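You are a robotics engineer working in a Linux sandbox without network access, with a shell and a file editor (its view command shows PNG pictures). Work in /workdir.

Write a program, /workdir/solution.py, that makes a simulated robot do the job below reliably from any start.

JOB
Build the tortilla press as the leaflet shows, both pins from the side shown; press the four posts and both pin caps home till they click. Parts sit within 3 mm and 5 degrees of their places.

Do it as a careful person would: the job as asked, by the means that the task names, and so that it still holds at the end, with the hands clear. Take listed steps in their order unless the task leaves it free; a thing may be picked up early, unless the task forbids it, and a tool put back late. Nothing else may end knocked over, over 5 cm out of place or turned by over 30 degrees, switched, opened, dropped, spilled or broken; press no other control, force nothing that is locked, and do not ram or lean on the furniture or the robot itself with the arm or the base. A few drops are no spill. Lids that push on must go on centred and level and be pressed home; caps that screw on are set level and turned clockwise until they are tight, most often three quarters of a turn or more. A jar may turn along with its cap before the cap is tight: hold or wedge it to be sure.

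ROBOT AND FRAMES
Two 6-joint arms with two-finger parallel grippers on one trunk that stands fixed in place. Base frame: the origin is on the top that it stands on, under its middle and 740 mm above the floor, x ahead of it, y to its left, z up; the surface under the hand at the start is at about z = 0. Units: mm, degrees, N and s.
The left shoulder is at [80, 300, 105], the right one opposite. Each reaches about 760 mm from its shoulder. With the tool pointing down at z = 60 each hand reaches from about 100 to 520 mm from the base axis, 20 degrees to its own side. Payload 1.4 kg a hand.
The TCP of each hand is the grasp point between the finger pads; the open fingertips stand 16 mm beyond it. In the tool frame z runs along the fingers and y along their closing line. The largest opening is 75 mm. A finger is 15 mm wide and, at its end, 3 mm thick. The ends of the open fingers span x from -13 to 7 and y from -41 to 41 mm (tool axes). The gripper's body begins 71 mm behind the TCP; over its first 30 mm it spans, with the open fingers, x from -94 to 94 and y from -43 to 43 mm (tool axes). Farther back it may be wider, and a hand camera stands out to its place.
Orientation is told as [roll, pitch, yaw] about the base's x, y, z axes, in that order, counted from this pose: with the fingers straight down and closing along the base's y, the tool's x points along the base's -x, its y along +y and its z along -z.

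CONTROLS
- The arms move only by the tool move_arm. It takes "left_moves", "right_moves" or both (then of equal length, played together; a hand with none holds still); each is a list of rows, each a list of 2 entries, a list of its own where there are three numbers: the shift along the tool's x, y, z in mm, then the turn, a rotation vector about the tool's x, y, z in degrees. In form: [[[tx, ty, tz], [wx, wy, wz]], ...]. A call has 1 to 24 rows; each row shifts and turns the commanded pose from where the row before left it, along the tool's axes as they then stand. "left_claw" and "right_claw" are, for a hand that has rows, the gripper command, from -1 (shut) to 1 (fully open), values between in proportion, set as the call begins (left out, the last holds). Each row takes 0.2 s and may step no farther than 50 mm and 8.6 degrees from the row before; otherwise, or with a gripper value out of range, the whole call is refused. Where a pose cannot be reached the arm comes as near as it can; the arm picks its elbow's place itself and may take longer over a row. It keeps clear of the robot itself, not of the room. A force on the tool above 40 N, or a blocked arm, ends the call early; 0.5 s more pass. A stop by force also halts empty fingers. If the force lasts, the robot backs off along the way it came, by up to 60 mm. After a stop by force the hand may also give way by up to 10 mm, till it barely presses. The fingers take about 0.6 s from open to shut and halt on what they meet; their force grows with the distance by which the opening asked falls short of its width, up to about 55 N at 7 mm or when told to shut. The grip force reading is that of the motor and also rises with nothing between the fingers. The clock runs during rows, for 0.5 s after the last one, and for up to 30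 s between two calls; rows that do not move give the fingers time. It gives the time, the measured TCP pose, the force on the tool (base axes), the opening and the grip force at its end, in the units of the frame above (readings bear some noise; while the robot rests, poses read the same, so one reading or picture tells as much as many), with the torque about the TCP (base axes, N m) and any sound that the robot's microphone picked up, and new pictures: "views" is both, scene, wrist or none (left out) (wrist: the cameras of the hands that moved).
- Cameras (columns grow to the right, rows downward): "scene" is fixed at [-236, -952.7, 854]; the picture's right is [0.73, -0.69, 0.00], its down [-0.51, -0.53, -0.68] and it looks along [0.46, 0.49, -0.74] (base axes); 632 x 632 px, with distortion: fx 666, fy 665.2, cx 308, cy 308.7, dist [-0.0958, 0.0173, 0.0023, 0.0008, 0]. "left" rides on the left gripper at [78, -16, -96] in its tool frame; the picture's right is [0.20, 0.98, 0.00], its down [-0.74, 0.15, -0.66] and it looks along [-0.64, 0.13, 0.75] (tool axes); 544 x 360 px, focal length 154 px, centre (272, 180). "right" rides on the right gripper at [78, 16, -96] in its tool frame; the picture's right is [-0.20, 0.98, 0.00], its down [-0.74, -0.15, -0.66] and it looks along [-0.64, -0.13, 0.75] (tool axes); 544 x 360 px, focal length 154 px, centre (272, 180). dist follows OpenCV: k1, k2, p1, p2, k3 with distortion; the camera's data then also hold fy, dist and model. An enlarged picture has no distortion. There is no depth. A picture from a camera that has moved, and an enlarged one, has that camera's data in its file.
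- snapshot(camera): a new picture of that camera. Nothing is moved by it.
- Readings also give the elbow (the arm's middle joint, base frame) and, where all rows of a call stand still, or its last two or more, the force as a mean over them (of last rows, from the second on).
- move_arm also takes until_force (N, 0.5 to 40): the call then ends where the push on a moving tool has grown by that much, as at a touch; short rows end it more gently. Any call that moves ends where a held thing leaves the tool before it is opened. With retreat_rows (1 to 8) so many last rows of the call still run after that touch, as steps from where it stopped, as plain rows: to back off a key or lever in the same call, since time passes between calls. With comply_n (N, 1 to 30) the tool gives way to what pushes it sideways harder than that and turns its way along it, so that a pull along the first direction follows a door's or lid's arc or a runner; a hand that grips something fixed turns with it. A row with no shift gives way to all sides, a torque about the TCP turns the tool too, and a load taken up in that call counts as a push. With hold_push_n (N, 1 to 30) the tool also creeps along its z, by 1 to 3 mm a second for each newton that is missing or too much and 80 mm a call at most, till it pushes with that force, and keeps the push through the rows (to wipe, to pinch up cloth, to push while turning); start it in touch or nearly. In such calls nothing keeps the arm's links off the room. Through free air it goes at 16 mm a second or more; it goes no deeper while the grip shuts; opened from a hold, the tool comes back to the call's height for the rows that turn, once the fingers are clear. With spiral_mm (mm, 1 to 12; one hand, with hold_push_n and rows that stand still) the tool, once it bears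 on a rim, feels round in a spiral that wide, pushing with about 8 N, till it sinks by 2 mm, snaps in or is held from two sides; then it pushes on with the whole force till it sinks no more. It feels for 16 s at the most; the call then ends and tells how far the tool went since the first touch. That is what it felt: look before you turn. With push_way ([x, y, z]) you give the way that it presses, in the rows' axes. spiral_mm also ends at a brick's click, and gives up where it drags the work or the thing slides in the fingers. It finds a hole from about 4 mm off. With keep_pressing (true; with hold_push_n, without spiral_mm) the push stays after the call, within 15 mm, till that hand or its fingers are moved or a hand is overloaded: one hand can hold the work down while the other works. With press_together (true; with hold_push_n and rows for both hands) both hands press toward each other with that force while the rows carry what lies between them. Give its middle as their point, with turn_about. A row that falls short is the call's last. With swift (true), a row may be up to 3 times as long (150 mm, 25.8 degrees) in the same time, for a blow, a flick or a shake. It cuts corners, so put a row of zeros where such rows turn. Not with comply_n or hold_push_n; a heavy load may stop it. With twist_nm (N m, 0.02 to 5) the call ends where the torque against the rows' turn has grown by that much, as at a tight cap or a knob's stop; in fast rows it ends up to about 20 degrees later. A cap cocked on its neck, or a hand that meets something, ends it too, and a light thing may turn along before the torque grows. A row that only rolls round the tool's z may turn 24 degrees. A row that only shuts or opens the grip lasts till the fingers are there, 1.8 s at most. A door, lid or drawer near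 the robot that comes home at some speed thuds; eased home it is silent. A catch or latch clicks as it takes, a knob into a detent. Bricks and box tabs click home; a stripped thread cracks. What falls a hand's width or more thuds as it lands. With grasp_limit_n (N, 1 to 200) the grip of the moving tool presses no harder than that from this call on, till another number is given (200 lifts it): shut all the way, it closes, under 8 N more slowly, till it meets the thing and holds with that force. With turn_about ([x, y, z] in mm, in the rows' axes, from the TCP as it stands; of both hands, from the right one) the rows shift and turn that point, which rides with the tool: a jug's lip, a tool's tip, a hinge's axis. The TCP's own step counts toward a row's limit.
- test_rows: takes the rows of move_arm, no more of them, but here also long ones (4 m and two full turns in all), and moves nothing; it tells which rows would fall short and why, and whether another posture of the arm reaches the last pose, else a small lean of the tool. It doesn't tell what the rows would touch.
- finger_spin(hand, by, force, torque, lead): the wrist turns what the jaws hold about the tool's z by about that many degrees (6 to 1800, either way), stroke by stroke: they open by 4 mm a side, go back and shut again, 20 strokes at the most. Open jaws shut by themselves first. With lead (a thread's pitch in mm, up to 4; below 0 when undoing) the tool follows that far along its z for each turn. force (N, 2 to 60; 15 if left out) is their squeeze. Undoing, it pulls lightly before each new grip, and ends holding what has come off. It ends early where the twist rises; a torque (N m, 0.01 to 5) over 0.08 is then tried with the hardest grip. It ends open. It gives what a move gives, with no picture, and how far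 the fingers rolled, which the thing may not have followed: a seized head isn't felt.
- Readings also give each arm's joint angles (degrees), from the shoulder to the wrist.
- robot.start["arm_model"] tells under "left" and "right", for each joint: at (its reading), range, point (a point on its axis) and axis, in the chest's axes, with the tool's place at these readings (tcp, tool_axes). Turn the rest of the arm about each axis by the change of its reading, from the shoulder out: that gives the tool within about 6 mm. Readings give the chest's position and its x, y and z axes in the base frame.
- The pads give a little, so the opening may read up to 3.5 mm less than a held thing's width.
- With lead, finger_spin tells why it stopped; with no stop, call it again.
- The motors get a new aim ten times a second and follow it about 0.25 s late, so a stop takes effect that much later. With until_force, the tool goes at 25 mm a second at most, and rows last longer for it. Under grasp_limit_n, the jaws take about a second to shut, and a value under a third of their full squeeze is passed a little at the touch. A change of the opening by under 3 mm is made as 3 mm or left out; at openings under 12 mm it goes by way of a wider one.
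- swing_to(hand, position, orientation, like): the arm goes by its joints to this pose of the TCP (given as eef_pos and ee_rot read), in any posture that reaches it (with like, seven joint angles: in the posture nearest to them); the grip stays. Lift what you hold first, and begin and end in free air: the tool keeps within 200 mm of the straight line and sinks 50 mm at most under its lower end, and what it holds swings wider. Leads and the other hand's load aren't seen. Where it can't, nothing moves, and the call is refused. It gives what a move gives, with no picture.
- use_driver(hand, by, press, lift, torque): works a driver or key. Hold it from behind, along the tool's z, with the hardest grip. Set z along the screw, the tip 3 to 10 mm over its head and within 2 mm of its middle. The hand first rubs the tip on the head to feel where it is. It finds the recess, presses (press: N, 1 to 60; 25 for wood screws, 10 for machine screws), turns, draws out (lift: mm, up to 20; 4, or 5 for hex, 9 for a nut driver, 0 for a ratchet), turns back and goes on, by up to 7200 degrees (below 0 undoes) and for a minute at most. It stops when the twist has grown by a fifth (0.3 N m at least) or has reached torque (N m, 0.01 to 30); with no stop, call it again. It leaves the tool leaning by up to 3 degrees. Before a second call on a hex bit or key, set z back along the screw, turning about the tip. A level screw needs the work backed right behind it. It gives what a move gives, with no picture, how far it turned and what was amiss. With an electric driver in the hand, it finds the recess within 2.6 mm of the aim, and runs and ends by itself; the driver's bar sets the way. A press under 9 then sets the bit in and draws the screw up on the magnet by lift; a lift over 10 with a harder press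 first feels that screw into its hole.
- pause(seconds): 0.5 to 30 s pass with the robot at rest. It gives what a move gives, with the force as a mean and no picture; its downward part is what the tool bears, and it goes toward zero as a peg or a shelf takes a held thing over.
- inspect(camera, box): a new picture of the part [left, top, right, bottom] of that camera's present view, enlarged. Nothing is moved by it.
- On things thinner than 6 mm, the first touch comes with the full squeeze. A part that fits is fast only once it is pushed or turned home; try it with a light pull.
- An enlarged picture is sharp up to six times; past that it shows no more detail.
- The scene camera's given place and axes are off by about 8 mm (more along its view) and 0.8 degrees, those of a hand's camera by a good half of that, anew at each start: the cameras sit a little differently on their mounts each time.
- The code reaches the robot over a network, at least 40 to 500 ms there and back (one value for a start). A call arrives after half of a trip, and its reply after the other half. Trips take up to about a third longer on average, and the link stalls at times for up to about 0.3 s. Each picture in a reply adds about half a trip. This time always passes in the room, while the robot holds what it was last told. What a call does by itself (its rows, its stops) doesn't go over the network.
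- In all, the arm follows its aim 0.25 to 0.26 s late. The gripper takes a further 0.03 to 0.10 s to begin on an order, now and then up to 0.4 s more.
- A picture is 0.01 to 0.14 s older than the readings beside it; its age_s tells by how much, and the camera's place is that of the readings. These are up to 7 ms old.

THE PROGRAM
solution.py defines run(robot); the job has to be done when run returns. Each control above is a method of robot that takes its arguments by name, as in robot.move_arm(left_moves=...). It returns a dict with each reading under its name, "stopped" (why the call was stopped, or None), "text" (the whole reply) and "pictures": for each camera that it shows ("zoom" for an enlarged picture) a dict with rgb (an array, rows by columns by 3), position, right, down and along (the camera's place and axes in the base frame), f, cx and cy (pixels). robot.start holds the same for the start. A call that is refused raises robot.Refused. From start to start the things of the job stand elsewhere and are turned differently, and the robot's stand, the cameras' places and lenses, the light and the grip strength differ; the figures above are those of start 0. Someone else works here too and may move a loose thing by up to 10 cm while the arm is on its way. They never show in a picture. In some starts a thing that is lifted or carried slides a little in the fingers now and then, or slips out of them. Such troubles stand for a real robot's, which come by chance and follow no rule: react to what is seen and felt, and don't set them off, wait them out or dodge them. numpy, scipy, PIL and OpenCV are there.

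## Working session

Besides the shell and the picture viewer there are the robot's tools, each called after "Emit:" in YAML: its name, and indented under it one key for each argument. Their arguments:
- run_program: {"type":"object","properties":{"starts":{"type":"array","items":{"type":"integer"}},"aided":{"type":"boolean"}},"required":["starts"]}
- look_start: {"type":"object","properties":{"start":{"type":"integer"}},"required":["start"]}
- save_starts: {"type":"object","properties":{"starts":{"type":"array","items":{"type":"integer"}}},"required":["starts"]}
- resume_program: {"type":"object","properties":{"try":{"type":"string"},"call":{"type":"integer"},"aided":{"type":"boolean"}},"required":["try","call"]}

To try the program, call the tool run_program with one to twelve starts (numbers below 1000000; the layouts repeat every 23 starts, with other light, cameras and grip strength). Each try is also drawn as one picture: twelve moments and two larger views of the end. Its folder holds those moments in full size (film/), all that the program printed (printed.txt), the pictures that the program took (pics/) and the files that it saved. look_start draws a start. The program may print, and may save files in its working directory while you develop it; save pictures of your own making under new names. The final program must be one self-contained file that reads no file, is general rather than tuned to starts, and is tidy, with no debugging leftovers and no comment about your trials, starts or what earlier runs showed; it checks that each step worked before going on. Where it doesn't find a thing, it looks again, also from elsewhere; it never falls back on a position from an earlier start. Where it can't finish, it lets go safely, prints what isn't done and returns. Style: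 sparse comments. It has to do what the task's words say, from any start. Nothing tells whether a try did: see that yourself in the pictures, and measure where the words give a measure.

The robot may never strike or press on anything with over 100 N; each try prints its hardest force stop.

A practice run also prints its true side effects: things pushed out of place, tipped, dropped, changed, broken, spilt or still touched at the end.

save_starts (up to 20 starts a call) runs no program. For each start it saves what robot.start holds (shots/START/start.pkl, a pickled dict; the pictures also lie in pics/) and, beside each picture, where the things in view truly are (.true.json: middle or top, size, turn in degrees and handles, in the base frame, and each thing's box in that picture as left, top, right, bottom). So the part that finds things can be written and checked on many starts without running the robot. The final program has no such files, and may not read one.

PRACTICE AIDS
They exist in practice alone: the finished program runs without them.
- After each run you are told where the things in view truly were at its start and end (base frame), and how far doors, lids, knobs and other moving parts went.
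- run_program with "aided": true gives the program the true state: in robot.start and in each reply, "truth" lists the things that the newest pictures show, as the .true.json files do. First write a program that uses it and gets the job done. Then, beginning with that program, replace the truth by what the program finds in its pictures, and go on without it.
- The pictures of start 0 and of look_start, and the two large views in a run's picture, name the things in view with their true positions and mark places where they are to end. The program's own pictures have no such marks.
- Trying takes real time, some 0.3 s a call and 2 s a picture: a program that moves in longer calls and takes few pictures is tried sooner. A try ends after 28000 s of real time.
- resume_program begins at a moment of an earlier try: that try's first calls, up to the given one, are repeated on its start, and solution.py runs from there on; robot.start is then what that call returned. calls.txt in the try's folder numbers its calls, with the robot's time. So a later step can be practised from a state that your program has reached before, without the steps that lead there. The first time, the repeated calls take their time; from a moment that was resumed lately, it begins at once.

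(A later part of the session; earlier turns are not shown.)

```bash
cd /workdir && cat src/f_cell.py
```

```text
def table_grid(step):
    x, y = np.meshgrid(np.arange(-60, 760, step), np.arange(-860, 860, step))
    return np.column_stack([x.ravel(), y.ravel(), np.zeros(x.size)])


Match = namedtuple("Match", "merit agreed seen worst")


class Lost(Trouble):
    def __init__(self, thing):
        super().__init__(f"the {thing.name} is not seen where it was expected")
        self.thing = thing


class Part(Thing):
    """A thing that rests on the table or on its parent, with the doubt about its pose (room axes)."""
    STILL = np.array([1.5, 1.5, 0.2, 0.15, 0.15, 0.6])
    PUT = np.array([2.5, 2.5, 0.3, 0.5, 0.5, 3.0])

    def __init__(self, name, shape, T=None, parent=None):
        super().__init__(name, shape, T)
        self.parent, self.doubt, self.floor, self.built = parent, self.PUT, None, False

    def middle(self):
        C = self.shape.corners()
        return apply(self.T, (C.min(0) + C.max(0)) / 2)

    def corners(self):
        return apply(self.T, self.shape.corners())

    def level(self):
        if self.floor is not None:
            up = self.T[:3, np.abs(self.T[2, :3]).argmax()]
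            up, c = up * np.sign(up[2]), self.middle()
            self.T = pose(rot(unit(np.cross(up, Z)) * np.degrees(np.arccos(min(up[2], 1)))), c) @ shift(*-c) @ self.T
        low = self.corners()[:, 2].min()
        if self.floor is not None or low < 3:
            self.T = shift(0, 0, (self.floor or 0) - low) @ self.T


class Cell:
    """The robot, what it knows of the table, and how it looks and gets about."""
    IN_HAND = np.array([2.0, 0.4, 2.0, 1.2, 3.0, 1.0])
    PAD = shift(-0.5, 0, 9)

    def __init__(self, robot):
        self.robot, self.things, self.clicks = robot, [], 0
        self.pictures = dict(robot.start["pictures"])
        self.arms = [Arm(self, side) for side in ("left", "right")]
        self.scene = Thing("scene camera", T=camera_pose(self.picture("scene")))
        stand = Shape().solid(beam(0 * Z, 85 * Z, 54)).solid(beam((0, 0, 60), (-180, 0, 720), 27))
        for arm in self.arms:
            foot = arm.chain.foot * (1, 1, 0)
            stand.solid(foot + corners_of((-35, -104, 30), (34, 104, 58)))
        self.stand = Thing("stand", stand, np.eye(4))
        eye, along = self.scene.T[:3, 3], self.scene.T[:3, 2]
        grid, self.rests = table_grid(30), {}
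        self.keep_in_sight(grid[(np.linalg.norm(grid - eye + along * eye[2] / along[2], axis=1) < 400) & (grid[:, 0] > 60)])

    def picture(self, camera):
        if camera not in self.pictures:
            self.pictures[camera] = self.robot.snapshot(camera=camera)["pictures"][camera]
        return self.pictures[camera]

    def named(self, name):
        return [t for t in self.things if t.name == name]

    def other(self, arm):
        return self.arms[self.arms[0] is arm]

    def move(self, **call):
        reply = self.robot.move_arm(**call)
        for arm in self.arms:
            arm.take_readings(reply)
        return self.listen(reply)

    def push(self, pushes, force):
        """Each hand holds its pose and pushes at its point along its direction; true if the robot does so."""
        ends = {arm: (arm.aim, arm.chain.tool(np.clip(arm.loaded(T, point, force * way), *Chain.ENDS))) for arm, (T, point, way) in pushes.items()}
        shares = eased(min(max(apart(*pair)[0] for pair in ends.values()) / 6, 20))
        reply = self.move(**{arm.side + "_moves": arm.rows_to([between(*pair, s) for s in shares]) for arm, pair in ends.items()})
        last = re.search(r"out of reach.*?row (\d+)", reply["text"])
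        for arm, pair in ends.items():
            if reply["stopped"]:
                arm.aim = arm.read
            elif last:
                arm.aim = between(*pair, np.append(0, shares)[int(last[1]) - 1:][:2].mean())
        return not (reply["stopped"] or last)

    def press(self, pushes):
        """Pushes harder and harder, then lets off; true if something clicked."""
        clicks = self.clicks
        for force in range(2, 51, 4):
            going = self.push(pushes, force)
            log('  press', force, *[(twist(inv(T) @ arm.hand.T).round(1), arm.force) for arm, (T, _, _) in pushes.items()])
            if not going or self.clicks > clicks:
                break
        self.push(pushes, 0)
        return self.clicks > clicks

    def listen(self, reply):
        self.clicks += any("heard" in line and ("snap" in line or "click" in line) for line in reply["text"].lower().splitlines())
        return reply

    def carry(self, thing, T, but=()):
        """Gives a thing a new pose and takes along what lies on it."""
        change, thing.T = T @ inv(thing.T), T
        for t in self.things:
            if t.parent is thing and t not in but:
                self.carry(t, change @ t.T, but)

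    def screens(self, eye):
        for arm in self.arms:
            arm.dress()
        out = [(self.stand, 3)] + [(t, 0.7) for t in self.things]
        out += [(arm.hand, 0.9 if arm is eye else 3) for arm in self.arms]
        return out + [(arm.limbs, 3) for arm in self.arms if arm is not eye]

    def view(self, eye, picture):
        """eye is an arm, or None for the scene camera."""
        return View(picture, eye.hand if eye else self.scene, eye.mount if eye else np.eye(4), self.screens(eye))

    def enlarge(self, eye, box):
        reply = self.robot.inspect(camera=eye.side if eye else "scene", box=[int(v) for v in box])
        return self.listen(reply)["pictures"]["zoom"]

    def frame(self, eye, points, margin):
        """The box round some points in a camera's plain picture, that picture's size, and its pixels per mm."""
        p = self.picture(eye.side if eye else "scene")
        size = np.array(p["rgb"].shape[1::-1])
        C = apply(inv(eye.hand.T @ eye.mount if eye else self.scene.T), points)
        depth = np.maximum(C[:, 2:], 30)
        xy = C[:, :2] / depth
        xy = xy * (1 + p.get("dist", [0])[0] * np.minimum((xy ** 2).sum(1, keepdims=True), 1))
        lo, hi = (np.clip(p["f"] * v + (p["cx"], p["cy"]), 0, size) for v in ((xy - margin / depth).min(0), (xy + margin / depth).max(0)))
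        return lo, hi, size, p["f"] / np.median(depth)

    def zoom(self, eye, points, margin=10):
        lo, hi, size, _ = self.frame(eye, points, margin)
        half = size / 2 * max(1 / 6, *((hi - lo) / size))
        middle = np.clip((lo + hi) / 2, half, size - half)
        return self.view(eye, self.enlarge(eye, [*(middle - half), *(middle + half)]))

    def mosaic(self, eye, points, detail):
        """One picture of some points, put together from enlarged ones, with about so many pixels per mm."""
        lo, hi, size, plain = self.frame(eye, points, 0)
        counts = np.ceil((hi - lo + 1) / size * np.clip(0.9 * detail / plain, 1, 6)).astype(int)
        half = size / 2 * np.clip(1.06 * ((hi - lo) / counts / size).max(), 1 / 6, 1)
        middles = [np.clip(lo + (hi - lo) * (np.array(at) + 0.5) / counts, half, size - half) for at in np.ndindex(*counts)]
        tiles = [self.enlarge(eye, [*(middle - half), *(middle + half)]) for middle in middles]
        f = np.median([t["f"] for t in tiles])
        spans = np.array([(np.array([(0, 0), size]) - (t["cx"], t["cy"])) * f / t["f"] for t in tiles])
        origin = spans[:, 0].min(0)
        rgb = np.zeros((*np.int32(spans[:, 1].max(0) - origin)[::-1], 3), np.uint8)
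        for t, span in zip(tiles, spans):
            scale = f / t["f"]
            warp = np.column_stack([scale * np.eye(2), span[0] - origin + (scale - 1) / 2])
            cv2.warpAffine(np.ascontiguousarray(t["rgb"]), warp, rgb.shape[1::-1], rgb, cv2.INTER_LINEAR, cv2.BORDER_TRANSPARENT)
        return self.view(eye, dict(rgb=rgb, f=f, cx=-origin[0], cy=-origin[1]))

    def witness(self, eye, thing, focus, margin):
        """A further view with its camera fitted to the thing, or None if it shows too little of that."""
        view = self.zoom(eye, focus, margin)
        camera = view.carrier = Thing(T=view.carrier.T)
        spreads = [(shift(*thing.middle()), np.hypot(thing.doubt, (4, 4, 3, 0.4, 0.4, 0.7)))] + ([(eye.hand.T, eye.spread())] if eye else [])
        camera.T = thing.T @ inv(search([view], thing, spreads)) @ camera.T
        share, count = fit([(view, thing)], [camera], [Tie(None, camera, *spreads[0])])[0]
        return view if share > 0.65 and share * count > 40 else None

    def observe(self, arm, resting, focus, margin=10, witness=None, play=IN_HAND):
        """Refines the pose of a hand, of resting things, which lie on the first of them, and, given play, of what it holds."""
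        views = [self.zoom(arm, focus, margin + 2 * np.linalg.norm(arm.spread()[:3]))] + [witness] * bool(witness)
        for thing in resting:
            thing.level()
        hidden = [t for t in resting if all(len(view.samples(t)[0]) < 16 for view in views)]
        if hidden == resting and arm.held:
            return
        resting = [t for t in resting[:-1] if t not in hidden] + resting[-1:]
        everything = self.things + [view.carrier for view in views]
        before, results = [t.T for t in everything], []
        for times in (1, 2.5, 5):
            results.append((self.match(arm, views, resting, times, play), [(t.T, t.covariance) for t in everything]))
            for t, T in zip(everything, before):
                t.T = T
            if results[-1][0].agreed > 0.76:
                break
        match, state = max(results, key=lambda r: r[0].merit)
        if match.seen < 0.5:
            raise Lost(match.worst)
        for t, (T, covariance) in zip(everything, state):
            t.T, t.covariance = T, covariance
        arm.learn()
        for thing in resting:
            thing.doubt = np.minimum(thing.doubt, Part.STILL if thing.floor is not None else 1.5)

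    def match(self, arm, views, resting, times, play):
        """Fits all poses with so many times the usual doubt; what strays far has to fit the better for it."""
        root, held, cameras = resting[0], [arm.held] * bool(arm.held and play.any()), [view.carrier for view in views]
        spreads = {t: (shift(*t.middle()), t.doubt * (times, times, 1, 1, 1, times)) for t in resting}
        ties = [Tie(None, root, *spreads[root]), Tie(None, arm.hand, arm.hand.T, arm.spread())]
        ties += [Tie(root, camera, spreads[root][0], (3, 3, 3, 0.5, 0.5, 0.5)) for camera in cameras[1:]]
        loose, in_hand = [Tie(root, t, *spreads[t]) for t in resting[1:]], times * play
        if held:
            loose.append(Tie(arm.hand, Thing(T=arm.hand.T @ arm.first_grip), arm.hand.T @ self.PAD, in_hand))
            loose[-1].b = arm.held
        T = search(views[:1], root, [spreads[root], (arm.hand.T, arm.spread() * (0.8 + 0.4 * times))])
        arm.set_hand(root.T @ inv(T) @ arm.hand.T)
        was = root.T
        fit([(view, root) for view in views], [root] + cameras, ties)
        root.T, now = was, root.T
        self.carry(root, now)
        arm.set_hand(arm.hand.T)
        for thing in resting[1:]:
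            self.carry(thing, search(views, thing, [(shift(*thing.middle()), spreads[thing][1])], 600))
        if held:
            arm.held.T = search(views, arm.held, [(arm.hand.T @ self.PAD, in_hand)], 900)
        things, was = resting + held, [t.T for t in resting]
        quality = fit([(view, thing) for view in views for thing in things], things + cameras, ties + loose, 4.0)
        for thing, T in zip(resting, was):
            thing.T, now = T, thing.T
            self.carry(thing, now, resting)
        if not held:
            arm.set_hand(arm.hand.T)
        shares, counts = np.reshape(quality, (len(views), len(things), 2)).T
        seen = (shares * np.minimum(1, shares * counts / 15)).max(1)
        agreed = np.minimum(np.average(shares, 1, np.minimum(counts, 50) + 1e-6), seen)
        strain = sum(((times * tie.strain()) ** 2).sum() for tie in ties[:1] + loose)
        return Match(agreed.sum() - min(0.008 * strain, 0.25), agreed.min(), seen.min(), things[seen.argmin()])

    def gaps(self, centres, radii, ignore=()):
        """How far each ball is from the table and the things on it."""
        out = centres[:, 2] - radii
        for thing in self.things + [self.stand]:
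            if thing not in ignore:
                P = apply(inv(thing.T), centres)
                for solid in thing.shape.solids:
                    if (((P - solid.centre) ** 2).sum(1) < (solid.radius + radii + 30) ** 2).any():
                        out = np.minimum(out, solid.distance(P) - radii)
        return out

    def drop(self, part):
        """How far a part can go straight down before it touches something."""
        P = apply(part.T, part.shape.edges[::10, :3])
        return next((d for d in range(0, 400, 2) if self.gaps(P - d * Z, np.zeros(len(P)), [part]).min() < 0), 0)

    def room(self, arm, T, gap, ignore=(), q=None):
        """The clearance of each ball of the arm as a multiple of what it should have."""
        q = arm.rough_joints(T) if q is None else q
        centres, radii = arm.balls(T, gap, q)
        needed = np.minimum(1.3 + 0.07 * np.linalg.norm(centres - apply(T, self.PAD[:3, 3]), axis=1), 16)
        needed[:24] = 2.0
        gaps, (shoulder, elbow) = self.gaps(centres, radii, ignore), arm.bones(q)[:2]
        P, axis = centres[:-Arm.LIMB_BALLS] - shoulder, unit(elbow - shoulder)
        own = np.linalg.norm(P - np.outer(np.maximum(P @ axis, 0), axis), axis=1) - radii[:len(P)] - 40
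        gaps[:len(P)] = np.minimum(gaps[:len(P)], own)
        return gaps / needed

    @staticmethod
    def spacing(a, b):
        return (np.linalg.norm(a[0][:, None] - b[0], axis=2) - a[1][:, None] - b[1]).min()

    def freedom(self, arm, q, gap):
        T, other = arm.true_pose(q, arm.errors), self.other(arm)
        free = self.room(arm, T, gap, [arm.held], q)
        free[:24] /= 5
        free = [free.min()]
        mine, theirs = arm.balls(T, gap, q), other.balls(other.hand.T, other.gap, other.q)
        if arm.held:
            P = np.vstack([arm.held.shape.edges[::14, :3], arm.held.shape.corners()])
            load = apply(T @ arm.grip, P), np.zeros(len(P))
            free.append(self.gaps(*load, [arm.held]).min() / 12)
            mine = np.vstack([mine[0], load[0]]), np.concatenate([mine[1], load[1]])
        return min(*free, self.spacing(mine, theirs) / 30)

    def raised(self, arm, q, up, back):
        T = arm.chain.tool(q)
        out = (T[:3, 3] - arm.chain.foot) * (1, 1, 0)
        inward = unit(out) * min(back, max(np.linalg.norm(out) - 230, 0))
        return np.clip(arm.chain.joints(shift(*(up * Z - inward)) @ T), Chain.LOW + (1, 1, 12, 1, 1, 1), Chain.HIGH - 1)

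    def route(self, arm, goal, gap):
        """A way by the joints that keeps clear of everything known, or None."""
        ends = [self.freedom(arm, q, gap) for q in (arm.q, goal)]
        best = (0.55, None)
        for up, back in ((0, 0), (30, 0), (65, 15), (60, 110), (110, 60), (120, 200), (190, 130), (200, 300)):
            path = [arm.q] + [self.raised(arm, q, up, back) for q in (arm.q, goal) if up] + [goal]
            Q = np.vstack([np.linspace(a, b, 2 + int(np.abs((b - a) * (1, 1, 1, 0.5, 0.5, 0.4)).max() / 2.5))[1:] for a, b in zip(path, path[1:])])
            least = 9
            for q in Q[:-1]:
                wanted = min(1.5, *(max(0.8 * e, 0.05) + np.abs(q - p).max() / 25 for e, p in zip(ends, (arm.q, goal))))
                least = min(least, (self.freedom(arm, q, gap) - min(0, *ends)) / wanted)
                if least < best[0]:
                    break
            if least > best[0] and "would meet" not in arm.objection(Q):
                best = least, path
            if best[0] >= 1:
                break
        return best[1]

    def rise(self, arm):
        """Lifts an empty hand till its fingers could shut on nothing."""
        height = max(range(0, 71, 10), key=lambda h: min(self.freedom(arm, arm.rough_joints(backed(arm.hand.T, h)), 0), 1))
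        if height:
            arm.lift(height)

    def travel(self, arm, goal, gap=None):
        """Goes to a pose or to joint angles."""
        goal = arm.joints_for(goal) if goal.ndim == 2 else goal
        if arm.chain.slack(goal) < -3:
            raise Trouble(f"the {arm.side} hand cannot reach its aim")
        if gap is not None and gap < arm.gap - 2:
            self.rise(arm)
        widest = max(arm.gap, gap or 0)
        path = self.route(arm, goal, widest)
        if path is None:
            raise Trouble(f"the {arm.side} hand finds no free way")
        if arm.follow(path, gap)["stopped"] or apart(arm.read, arm.chain.tool(goal))[0] > 25:
            raise Trouble(f"the {arm.side} hand was stopped on its way")

    def parked(self, arm):
        return np.abs(self.rests[arm] - arm.q).max() < 5

    def park(self, arm):
        """Sends an arm to wait; the other one goes first if it bars the way."""
        if not self.parked(arm):
            try:
                self.travel(arm, self.rests[arm])
            except Trouble:
                for mover in (self.other(arm), arm):
                    self.travel(mover, self.rests[mover])

    def keep_in_sight(self, points):
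        """Chooses for each arm a place to wait where it hides few of the points from the scene camera."""
        eye = self.scene.T[:3, 3]
        rays = (points - eye) / np.linalg.norm(points - eye, axis=1, keepdims=True)

        def cost(arm, q):
            centres, radii = arm.balls(arm.chain.tool(q), 75, q)
            hidden = ((centres - eye) ** 2).sum(1) - (rays @ (centres - eye).T) ** 2 < (radii + 10) ** 2
            return hidden.any(1).mean() + abs(q[0]) / 1500 + q[1] / 800

        for arm in self.arms:
            choices = [np.array([swing * arm.sign, *bends, 0, 0.0]) for swing in range(55, 131, 15) for bends in ((-18, 105, 70), (0, 88, 69))]
            self.rests[arm] = min(choices, key=lambda q: cost(arm, q))

    def overlook(self, target, distance, ways=(-Z,), arms=None, showing=None):
        """Brings one of the hands' cameras to look at a point, as nearly as it can in one of the ways; it may have to show a thing's points."""
        sight = pose(rot(-Y * 14))
        leaning = [unit(way + lean * side) for way in ways for lean in (0.02, 0.3, 0.6, 1.0) for side in spokes(way, 8)]
        poses = np.array([pose(np.column_stack([x, np.cross(z, x), z]), target - far * distance * z) @ inv(sight)
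                          for far in (1, 0.8) for z in leaning for x in spokes(z, 12)])
        choices = []
        for arm in arms or self.arms:
            q = arm.rough_joints(poses @ shift(*-arm.mount[:3, 3]))
            slack, probe = arm.chain.slack(q), self.view(arm, self.picture(arm.side))
            probe.screens = [(t, margin) for t, margin in probe.screens if t is not arm.hand]
            cost = 6 * (1 - (poses[:, :3, :3] @ sight[:3, 2] @ np.transpose(ways)).max(1)) + np.abs(q - arm.q).max(1) / 400
            cost += np.maximum(15 - slack, 0) / 30 + 1 - np.linalg.norm(poses[:, :3, 3] - target, axis=1) / distance
            choices += [(c, arm, joints, probe) for c, joints in zip(cost[slack > 3], q[slack > 3])]
        for _, arm, q, probe in sorted(choices, key=lambda c: c[0])[:150 * len(ways)]:
            probe.carrier = Thing(T=arm.true_pose(q, arm.errors))
            if probe.carrier.T[2, 3] > 125 and (not showing or probe.shows(*showing).mean() > 0.85):
                if self.freedom(arm, q, arm.gap) > 2 and self.route(arm, q, arm.gap):
                    self.travel(arm, q)
                    return arm
        return None

    def find_fingers(self, arm):
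        """Finds where the hand's camera truly sits from the outline of the fingers."""
        camera, sights = Thing(T=np.eye(4)), []
        for gap, half in ((75, 84), (24, 57)):
            if abs(arm.gap - gap) > 3:
                arm.set_gap(gap)
            p = self.picture(arm.side)
            box = [p["cx"] - half, p["cy"] - half / 1.5, p["cx"] + half, p["cy"] + half / 1.5]
            fingers = gripper_shape(arm.gap)
            fingers.solids = []
            sights.append((View(self.enlarge(arm, box), camera, arm.mount), Thing("fingers", fingers, np.eye(4))))
        spread = (arm.mount, np.array([4.5, 4.5, 8, 0.4, 0.4, 0.4]))
        tie, results = Tie(None, camera, *spread), []
        for view, fingers in sights:
            camera.T = np.eye(4)
            camera.T = inv(search([view], fingers, [spread], 3000))
            results.append((min(share for share, _ in fit(sights, [camera], [tie], 8.0)), camera.T))
        share, T = max(results, key=lambda r: r[0])
        if share > 0.7:
            arm.mount = T @ arm.mount
        return share > 0.7
```

```bash
cd /workdir && cat src/g_find.py
```

```text
POSTS = {"short post": (24, 60, HINGE_X), "tall post": (32, 84, FULCRUM_X)}
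Bar = namedtuple("Bar", "seat x z hold hover clear pitch")
BARS = {"lid": Bar(shift(0, 0, DECK), HINGE_X, 57, (4.5, 32, (-10, 0, 10)), (18, 0, 70), 26, 0),
        "lever": Bar(shift(0, 0, DECK + 42), FULCRUM_X, 81, (15, 14, (-12, 0, 12)), (0, 0, 52), 9, 4)}
SMALL = (*POSTS, "pin", "cap")
PARTS = ("base", "lid", "lever", *SMALL)
HALF_TURN = pose(rot(180 * Z))
UPRIGHT = (np.eye(3),)
ON_ANY_FACE = (rot(90 * X), rot(90 * Y), np.eye(3), rot(180 * X))

# A spot is a dark place that tells a part's ends apart: its point, two lighter points beside it, and its normal.
Kind = namedtuple("Kind", "shape count colour fill enough rests flip spots contrast", defaults=(0.75, 0.8, UPRIGHT, None, (), 0.2))


def holes(x, y, z):
    return [np.array([(x, side * y, z), (x + 7.2, side * y, z), (x - 7.2, side * y, z), side * Y]) for side in (-1, 1)]


def post_kind(name, colour):
    width, height, _ = POSTS[name]
    return Kind(post_shape(width, height), 2, colour, rests=ON_ANY_FACE, flip=about(height / 2 * Z, 180 * Y), spots=holes(0, 8, height - 15))


KINDS = {
    "base": Kind(base_shape(), 1, "wood", flip=HALF_TURN),
    "lid": Kind(lid_shape(), 1, "wood", flip=HALF_TURN),
    "board": Kind(board_shape(), 1, "wood", flip=HALF_TURN, contrast=0.65,
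                  spots=[np.array([(x, y, z), (-27, 10, 8), (24, 5, 8), Z]) for x, y, z in CAP_PLACES]),
    "rack": Kind(rack_shape(), 1, "wood"),
    "crate": Kind(crate_shape(), 1, "wood"),
    "leaflet": Kind(leaflet_shape(), 1, "paper", 0.5),
    "lever": Kind(lever_shape(), 1, "red", enough=0.74, flip=about(10.5 * X, 180 * Z),
                  spots=[np.array([(125, 0, 27), (80, 0, 24), (65, 0, 24), Z])] + holes(FULCRUM_X, 15, 12)),
    "tall post": post_kind("tall post", "red"),
    "jar": Kind(jar_shape(), 2, "red", 0.3, 0.5),
    "short post": post_kind("short post", "brown"),
    "pin": Kind(pin_shape(), 2, "brass", 0.5, 0.66, (rot(-4 * X),)),
    "cap": Kind(cap_shape(), 2, "black", rests=(np.eye(3), rot(90 * X), rot(-90 * X)), flip=HALF_TURN, spots=holes(0, 9, 0)[:1]),
}
Sighting = namedtuple("Sighting", "score seen oriented flat thing")


def core_of(name):
    """Points that show a thing's own colour from every side."""
    if name == "jar":
        return 18 * Z + 18 * spokes(Z, 10)
    if name == "leaflet":
        return np.array([(-99 + 155 * s, y, 265 * s) for s in (0.05, 0.33, 0.62, 0.9) for y in (-190, -95, 0, 95, 190)])
    solid = KINDS[name].shape.solids[0]
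    return np.vstack([solid.centre, solid.centre + 0.62 * (solid.corners[::len(solid.corners) // 8] - solid.centre)])


def floors(things, P):
    """The height of the top that a small part would lie on at each point."""
    out = np.zeros(len(P))
    for thing in things:
        if KINDS[thing.name].colour == "wood":
            solid = thing.shape.solids[0]
            top = apply(thing.T, solid.corners)[:, 2].max()
            within = solid.distance(apply(inv(thing.T), P * (1, 1, 0) + (top - 4) * Z)) < 0
            out[within] = np.maximum(out[within], round(top, 1))
    return out


class Finder:
    """Finds things in one view by their colour and their edges."""

    def __init__(self, cell, view):
        self.cell, self.view, self.depth_doubt = cell, view, 4.0
        self.tones = np.log(cv2.GaussianBlur(view.rgb.astype(np.float32), (0, 0), 1.0) + 12)
        r, g, b = np.moveaxis(self.tones, 2, 0)
        hues = np.dstack([r - g, g - b, g])
        uv = view.project(table_grid(10))
        table = self.at(hues, uv[view.inside(uv) & ~self.at(self.cover(0), uv)])
        table = table[(np.abs(table[:, :2] - 0.04) < 0.14).all(1) & (table[:, 2] > 4)]
        red, yellow, light = np.moveaxis(hues - (np.median(table, 0) if len(table) > 30 else (0.04, 0.05, 5)), 2, 0)
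        grey = (np.abs(red) < 0.15) & (np.abs(yellow) < 0.12)
        self.colours = {
            "wood": (yellow > 0.11) & (yellow < 0.7) & (red < 0.75 * yellow + 0.1),
            "red": (red > 0.25) & (red > 0.9 * yellow),
            "brown": (red > 0.11) & (red < 0.55) & (red > yellow) & (light < 0),
            "brass": (yellow > 0.42) & (red < 0.65 * yellow),
            "black": grey & (light < -0.5),
            "grey": grey,
            "paper": (red < 0.2) & (yellow < 0.25) & (light > -0.45),
        }

    def at(self, image, uv):
        uv = np.clip(np.rint(uv), 0, self.view.size - 1).astype(int)
        return image[uv[..., 1], uv[..., 0]]

    def cover(self, level):
        """The pixels that are taken by the robot and by known things that rise above a level."""
        view, mask = self.view, np.zeros(self.view.size[::-1], np.uint8)
        for thing, _ in view.screens:
            for solid in thing.shape.solids:
                P = apply(thing.T, solid.corners)
                C = apply(inv(view.T), P)
                if P[:, 2].max() > level + 3 and (C[:, 2] > 15).sum() > 2:
                    hull = cv2.convexHull(np.int32(view.pixels(C[C[:, 2] > 15]).clip(-9000, 9000)))
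                    cv2.fillConvexPoly(mask, hull, 1)
        return mask > 0

    def guesses(self, name, shape, keep=7):
        """The likeliest poses from a search over all places, turns and ways to rest."""
        kind, view, core = KINDS[name], self.view, core_of(name)
        size = np.ptp(shape.corners(), axis=0).max()
        step, found = np.clip(size / 24, 2.5, 10), []
        yaws = {"jar": [0], "leaflet": range(-27, 28, 3)}.get(name, np.arange(0, 360, np.clip(900 / size, 4, 15)))
        grid = table_grid(step)
        grid = grid[view.inside(view.project(grid), -view.f * size / 600) & (apply(inv(view.T), grid)[:, 2] > 60)]
        grid[:, 2] = floors(self.cell.things, grid) if name in SMALL else 0
        for level in np.unique(grid[:, 2]):
            # 1: the right colour, 0: hidden, -1: another colour
            cover, own = self.cover(level), self.colours[kind.colour]
            cover[[0, -1]] = cover[:, [0, -1]] = True
            fitting = np.where(cover, 0, np.where(own, 1, -1)).astype(np.int8)
            ground = cover | ~own & (self.colours["grey"] | self.colours["wood"] & (level > 0))
            for R in kind.rests:
                rest = pose(R, -(R @ core.mean(0)) * (1, 1, 0) - (shape.corners() @ R[2]).min() * Z)
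                halo = spokes(Z, 12) * (np.ptp(apply(rest, shape.corners()), axis=0) * 0.7 + 14)
                P = grid[grid[:, 2] == level]
                if size < 100:
                    P = P[self.at(fitting, view.project(P + apply(rest, core.mean(0)))) > 0]
                for yaw in yaws:
                    T = flat(0, 0, yaw) @ rest
                    votes = self.at(fitting, view.project(P[:, None] + apply(T, core)))
                    places = P[((votes > 0).mean(1) > 0.29) & ((votes < 0).mean(1) <= 1 - kind.fill)]
                    if size < 100:
                        places = places[self.at(ground, view.project(places[:, None] + apply(flat(0, 0, yaw), halo))).mean(1) > 0.6]
                    found += self.rate(shape, T, places, step)
        out, k = [], np.ptp(shape.corners(), axis=0).argmax()

        def alike(T, U):
            cos = T[:3, k] @ U[:3, k]
            return np.linalg.norm(apply(T - U, core.mean(0))) < size / 3 and (abs(cos) if name in SMALL else cos) > 0.9

        for _, T in sorted(found, key=lambda f: -f[0]):
            if len(out) < keep and not any(alike(T, U) for U in out):
                out.append(T)
        return out

    def rate(self, shape, T, places, step):
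        view, out = self.view, []
        tiles = np.floor(places[:, :2] / (0.3 * view.T[2, 3] + 60)) @ (1, 100)
        for tile in np.unique(tiles):
            poses = np.tile(T, ((tiles == tile).sum(), 1, 1))
            poses[:, :3, 3] += places[tiles == tile]
            middle = poses[len(poses) // 2]
            edges = shape.outline(apply(inv(middle), view.T[:3, 3]))
            scale = view.f / np.linalg.norm(middle[:3, 3] - view.T[:3, 3])
            score = view.agreement([a[::1 + len(a) // 70] for a in edges], poses, max(2.0, 0.6 * step * scale))
            out += [(score[k], poses[k]) for k in np.argsort(-score)[:4]]
        return out

    def judge(self, thing):
        """How well the picture bears a thing out, what share of it can be seen, and how dark its spots are."""
        view, kind = self.view, KINDS[thing.name]
        samples = view.samples(thing, 3.0)
        whole = len(view.samples(thing, 3.0, True)[0])
        if len(samples[0]) < 12:
            return 0.0, 0.0, 0.0
        share = edge_rows(view, thing, samples, 0.9)[2] @ samples[2] / samples[2].sum()
        core = apply(thing.T, core_of(thing.name))
        fill = self.at(self.colours[kind.colour], view.project(core))[view.shows(core, thing)]
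        darks = []
        for spot in kind.spots:
            P, normal = apply(thing.T, spot[:3]), thing.T[:3, :3] @ spot[3]
            if view.shows(P, thing).all() and normal @ unit(view.T[:3, 3] - P[0]) > 0.3:
                tones = self.at(self.tones[..., 0], view.project(P))
                darks.append(np.clip((tones[1:].min() - tones[0] - kind.contrast) / 0.2, -1, 1))
        dark = np.mean(darks or [0])
        return share * min(1, 0.3 + fill.sum() / max(len(fill), 1) / kind.fill) + 0.1 * dark, len(samples[0]) / whole, dark

    def refine(self, thing, slack, lean=0.0):
        size, ray = np.ptp(thing.corners(), axis=0).max(), unit(thing.middle() - self.view.T[:3, 3])
        tilt = lean + 0.06 * self.depth_doubt + 0.3
        root = np.diag([slack, slack, 0.3 + lean * size / 200, tilt, tilt, min(8, 120 * slack / size)])
        root[:3, 2] += self.depth_doubt * ray
        spread = (shift(*thing.middle()), root)
        tie = Tie(None, thing, *spread)
        thing.T = search([self.view], thing, [spread], 1800 if lean else 480)
        fit([(self.view, thing)], [thing], [tie], 3 + size / 100)
        return self.judge(thing)

    def denies(self, thing):
        """Whether the place of a known thing is in plain sight and the thing is not there."""
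        T = thing.T
        score, seen, _ = self.refine(thing, 3)
        thing.T = T
        return seen > 0.7 and score < KINDS[thing.name].enough - 0.3

    def sight(self, name, shape, T, lean=0.0, before=None):
        """Refines a guess, and the same one turned end for end unless a pose before tells; with lean it need not lie flat."""
        kind = KINDS[name]
        thing = Part(name, shape, T @ kind.flip if before is not None and T[:3, 0] @ before[:3, 0] < 0 else T)
        slack = np.clip(np.ptp(shape.corners(), axis=0).max() / 30, 2, 7) * (1 + lean / 10)
        first = (*self.refine(thing, slack, lean), thing)
        if kind.flip is None or before is not None or first[0] < 0.4:
            return Sighting(*first[:2], True, not lean, thing)
        twin = Part(name, shape, thing.T @ kind.flip)
        worse, (score, seen, dark, thing) = sorted([first, (*self.refine(twin, 1.5), twin)], key=lambda r: r[0])
        told = not kind.spots or dark > -0.1 and dark - worse[2] > 0.7 and (dark > 0 or name == "cap")
        return Sighting(score, seen, told and score - worse[0] > 0.06, not lean, thing)

    def sightings(self, part, shape):
        name, enough = part.name, KINDS[part.name].enough
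        holders = self.cell.named("base" if name in BARS else "board")
        places = [shift(*p) for p in {"pin": PIN_PLACES, "cap": CAP_PLACES}.get(name, ())]
        before = part.T if name in ("base", "board") else None
        out = [self.sight(name, shape, T, 0, before) for T in self.guesses(name, shape)] if holders or not places else []
        if name in PARTS[1:]:
            doubtful = sorted([s for s in out if 0.4 < s.score < enough and s.seen > 0.6], key=lambda s: -s.score)
            fallen = [] if part.T is None else [shift(0, 0, -depth) @ part.T for depth in {0, self.cell.drop(part)}]
            for T in [s.thing.T for s in doubtful[:2]] + fallen:
                s = self.sight(name, shape, T, 9)
                if -7 < s.thing.corners()[:, 2].min() < 75:
                    out.append(s._replace(score=s.score - 0.04))
        if before is not None:
            s = self.sight(name, shape, before, 0, before)
            out.append(s._replace(score=s.score + (0.25 if name == "base" else 0.05)))
        for holder in holders:
            for place in [BARS[name].seat] if name in BARS and part.T is not None else places:
                thing = Part(name, shape, holder.T @ place, holder)
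                score, seen, _ = self.refine(thing, 2.5 if name in BARS else 0.8)
                out.append(Sighting(score + (0.1 if name in BARS else 0.27), seen, True, False, thing))
        return sorted(out, key=lambda s: -s.score)


class Survey:
    """Looks for missing things, first with the scene camera, then with the hands' cameras where it has not seen."""
    STEP = 20

    def __init__(self, cell):
        self.cell, self.grid = cell, table_grid(self.STEP)
        self.missing = [Part(name, kind.shape) for name, kind in KINDS.items() for _ in range(kind.count)]
        self.unseen, self.hints, self.spent = np.ones(len(self.grid)), [], {}
        self.riders, self.trained, self.aligned, self.mislaid = [], [], False, set()

    def forget(self, thing):
        if thing in self.cell.things:
            self.cell.things.remove(thing)
            (self.riders if thing.built else self.missing).append(thing)
            self.mislaid.add(thing.name)
            for other in [t for t in self.cell.things if t.parent is thing]:
                self.forget(other)

    def whole(self, part):
        """A missing part's shape with all that is built onto it."""
        shape = part.shape
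        for rider in self.riders:
            shape = shape.joined(rider.shape, inv(part.T) @ rider.T) if rider.parent is part else shape
        return shape

    def clashes(self, thing):
        """Whether it would take up room that something else has."""
        solid = thing.shape.solids[0]
        inner = apply(thing.T, np.vstack([solid.centre, solid.centre + 0.6 * (solid.corners - solid.centre)]))
        inner[:, 2] += max(0, -thing.corners()[:, 2].min())
        return self.cell.gaps(inner, np.zeros(len(inner))).min() < -1.5

    def reach(self, P):
        return np.min([np.linalg.norm(P - arm.chain.foot, axis=-1) for arm in self.cell.arms], 0)

    def take(self, finder, part, found, lies_flat):
        cell, view = self.cell, finder.view
        self.missing.remove(part)
        if part.T is None:
            part.T = found.T
        cell.things += [t for t in self.riders if t.parent is part]
        self.riders = [t for t in self.riders if t.parent is not part]
        cell.carry(part, found.T)
        level = floors(cell.things, part.middle()[None])[0] if part.name in SMALL else 0
        below = [t for t in cell.things if level and floors([t], part.middle()[None])[0] == level]
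        part.parent, part.floor = found.parent or next(iter(below), None), level if lies_flat else None
        part.doubt = np.array([5, 5, 0.3, 0.5, 0.5, 2.5] if lies_flat else [1.5, 1.5, 0.3, 0.3, 0.3, 0.8] if found.parent else [5, 5, 4, 3, 3, 3])
        part.level()
        cell.things.append(part)
        view.screens.append((part, 0.7))
        if part.name == "base":
            cell.keep_in_sight(apply(part.T, [(x, y, 50) for x in range(-130, 131, 20) for y in range(-100, 101, 25)]))
        if view.carrier is cell.scene and not self.aligned and KINDS[part.name].colour == "wood":
            self.align(view)
            finder.depth_doubt = max(4.0, finder.depth_doubt / 2)

    def align(self, view):
        """Corrects the scene camera's height and tilt, so that what it has found lies flat on the table."""
        things, scene = self.cell.things, self.cell.scene
        ties = [Tie(None, t, shift(*t.middle()), (30, 30, 0.1, 0.03, 0.03, 5)) for t in things]
        ties.append(Tie(None, Thing(T=camera_pose(self.cell.picture("scene"))), scene.T, (7, 7, 12, 0.7, 0.7, 0.7)))
        ties[-1].b = scene
        for width in (14.0, 3.0):
            fit([(view, t) for t in things], things + [scene], ties, width)

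    def examine(self, view, names=KINDS, doubting=False):
        finder, cell = Finder(self.cell, view), self.cell
        if view.carrier is cell.scene and not self.aligned:
            finder.depth_doubt = 20.0
        for thing in [t for t in cell.things if doubting and not t.built and t.name != "base"]:
            if thing in cell.things and finder.denies(thing):
                log('  gone', thing.name, thing.middle().round())
                self.forget(thing)
        view.screens = cell.screens(next((arm for arm in cell.arms if arm.hand is view.carrier), None))
        # The wooden things are much alike, so the best sightings among them are taken first.
        for name, extra in [(n, 0.1) for n in names if KINDS[n].colour == "wood"] + [(n, 0) for n in names]:
            wanted = [t for t in self.missing if t.name == name]
            for s in finder.sightings(wanted[-1], self.whole(wanted[-1])) if wanted else ():
                if wanted and s.seen > 0.15 and s.score > KINDS[name].enough - 0.15 and not self.clashes(s.thing):
                    log('  sight', name, '%.2f %.2f %d' % s[:3], s.thing.middle().round())
                    if s.score > KINDS[name].enough + extra and s.seen > (0.65 if name == "leaflet" else 0.5) and s.oriented:
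                        self.take(finder, wanted.pop(), s.thing, s.flat)
                    elif self.reach(s.thing.middle()) < 680:
                        self.hints.append((s.score * min(1, 0.5 + s.seen) + 0.3 * (name == "leaflet"), s.thing))
        self.aligned = self.aligned or bool(cell.things)
        P = self.grid + np.outer(floors(cell.things, self.grid) + 10, Z)
        sharp = view.f / np.linalg.norm(P - view.T[:3, 3], axis=1) > 0.7
        self.unseen[sharp & view.shows(P)] *= 0.1

    def look_from(self, arm, target):
        cell = self.cell
        plain = cell.view(arm, cell.picture(arm.side))
        anchors = [t for t in cell.things if KINDS[t.name].colour == "wood" and not t.built]
        shown = [len(plain.samples(t)[0]) for t in anchors]
        if max(shown, default=0) > 25:
            anchor = anchors[int(np.argmax(shown))]
            try:
                cell.observe(arm, [anchor], anchor.corners())
            except Lost:
                self.forget(anchor)
        self.examine(cell.mosaic(arm, target + 185 * spokes(Z, 12), 1.4))
        if not cell.named("leaflet"):
            self.examine(cell.view(arm, cell.robot.snapshot(camera=arm.side)["pictures"][arm.side]), ["leaflet"])

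    def next_target(self, needed, thorough):
        """Where to look next, from how far and in which directions; None if there is no need to."""
        cell, names = self.cell, [t.name for t in self.missing]
        urgent = [t for t in self.missing if t.name in needed]
        if not urgent and not (thorough and self.missing):
            return None
        self.hints = sorted([(w, t) for w, t in self.hints if t.name in names and (t in urgent or not self.clashes(t))], key=lambda h: h[0])
        while self.hints and self.hints[-1][0] > 0.6:
            thing = self.hints[-1][1]
            self.hints = [(w, t) for w, t in self.hints if np.linalg.norm(t.middle() - thing.middle()) > 60]
            visits = self.spent[tuple(thing.middle() // 70)] = self.spent.get(tuple(thing.middle() // 70), 0) + 1
            if visits <= 2 and thing.name == "leaflet":
                return thing.middle(), 420, [unit(thing.T[:3, 0] - 0.8 * Z)]
            if visits <= 2:
                side = thing.T[:3, 1] * (1, 1, 0) * (-1) ** visits
                return thing.middle(), 230 if thing.name == "cap" else 330, [unit(side * (thing.name in SMALL) - Z)]
        places = [t.middle() for t in urgent if t.T is not None] or [t.middle() for t in cell.things if t.name in PARTS] or [(300, 0, 0)]
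        near = np.linalg.norm(self.grid[:, None] - places, axis=2).min(1)
        interest = self.unseen * (np.exp(-(near / 170) ** 2) + 0.15 * bool(urgent)) * (self.reach(self.grid) < 620) * (self.grid[:, 0] > 0)
        interest = cv2.GaussianBlur(interest.reshape(len(np.unique(self.grid[:, 1])), -1), (0, 0), 70 / self.STEP).ravel()
        return (self.grid[interest.argmax()], 340, [-Z]) if urgent or interest.max() > 0.25 else None

    def run(self, needed=(), thorough=False):
        """Looks for what is needed and for what has been mislaid; if thorough, for all that may stand in the way."""
        cell, grid = self.cell, table_grid(60)
        self.unseen, self.spent, self.hints = np.ones(len(self.grid)), {}, []
        self.examine(cell.mosaic(None, np.vstack([grid, grid + 270 * Z]), 1.5), doubting=True)
        needed = {*needed, *self.mislaid}
        self.hints += [(0.62, t) for t in self.missing if t.name in needed and t.T is not None]
        for _ in range(14):
            fresh = [arm for arm in cell.arms if arm not in self.trained and cell.named("base")][:1]
            choice = (cell.named("base")[0].middle(), 330, [-Z]) if fresh else self.next_target(needed | self.mislaid, thorough)
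            if choice is None:
                break
            self.trained += fresh
            arm = cell.overlook(*choice, fresh)
            log('survey', [t.name for t in self.missing], choice[0].round(), arm and arm.side)
            if arm:
                self.look_from(arm, choice[0])
                cell.park(arm)
            self.unseen[np.linalg.norm(self.grid - choice[0], axis=1) < 90] *= 0.3
        self.mislaid.clear()
```

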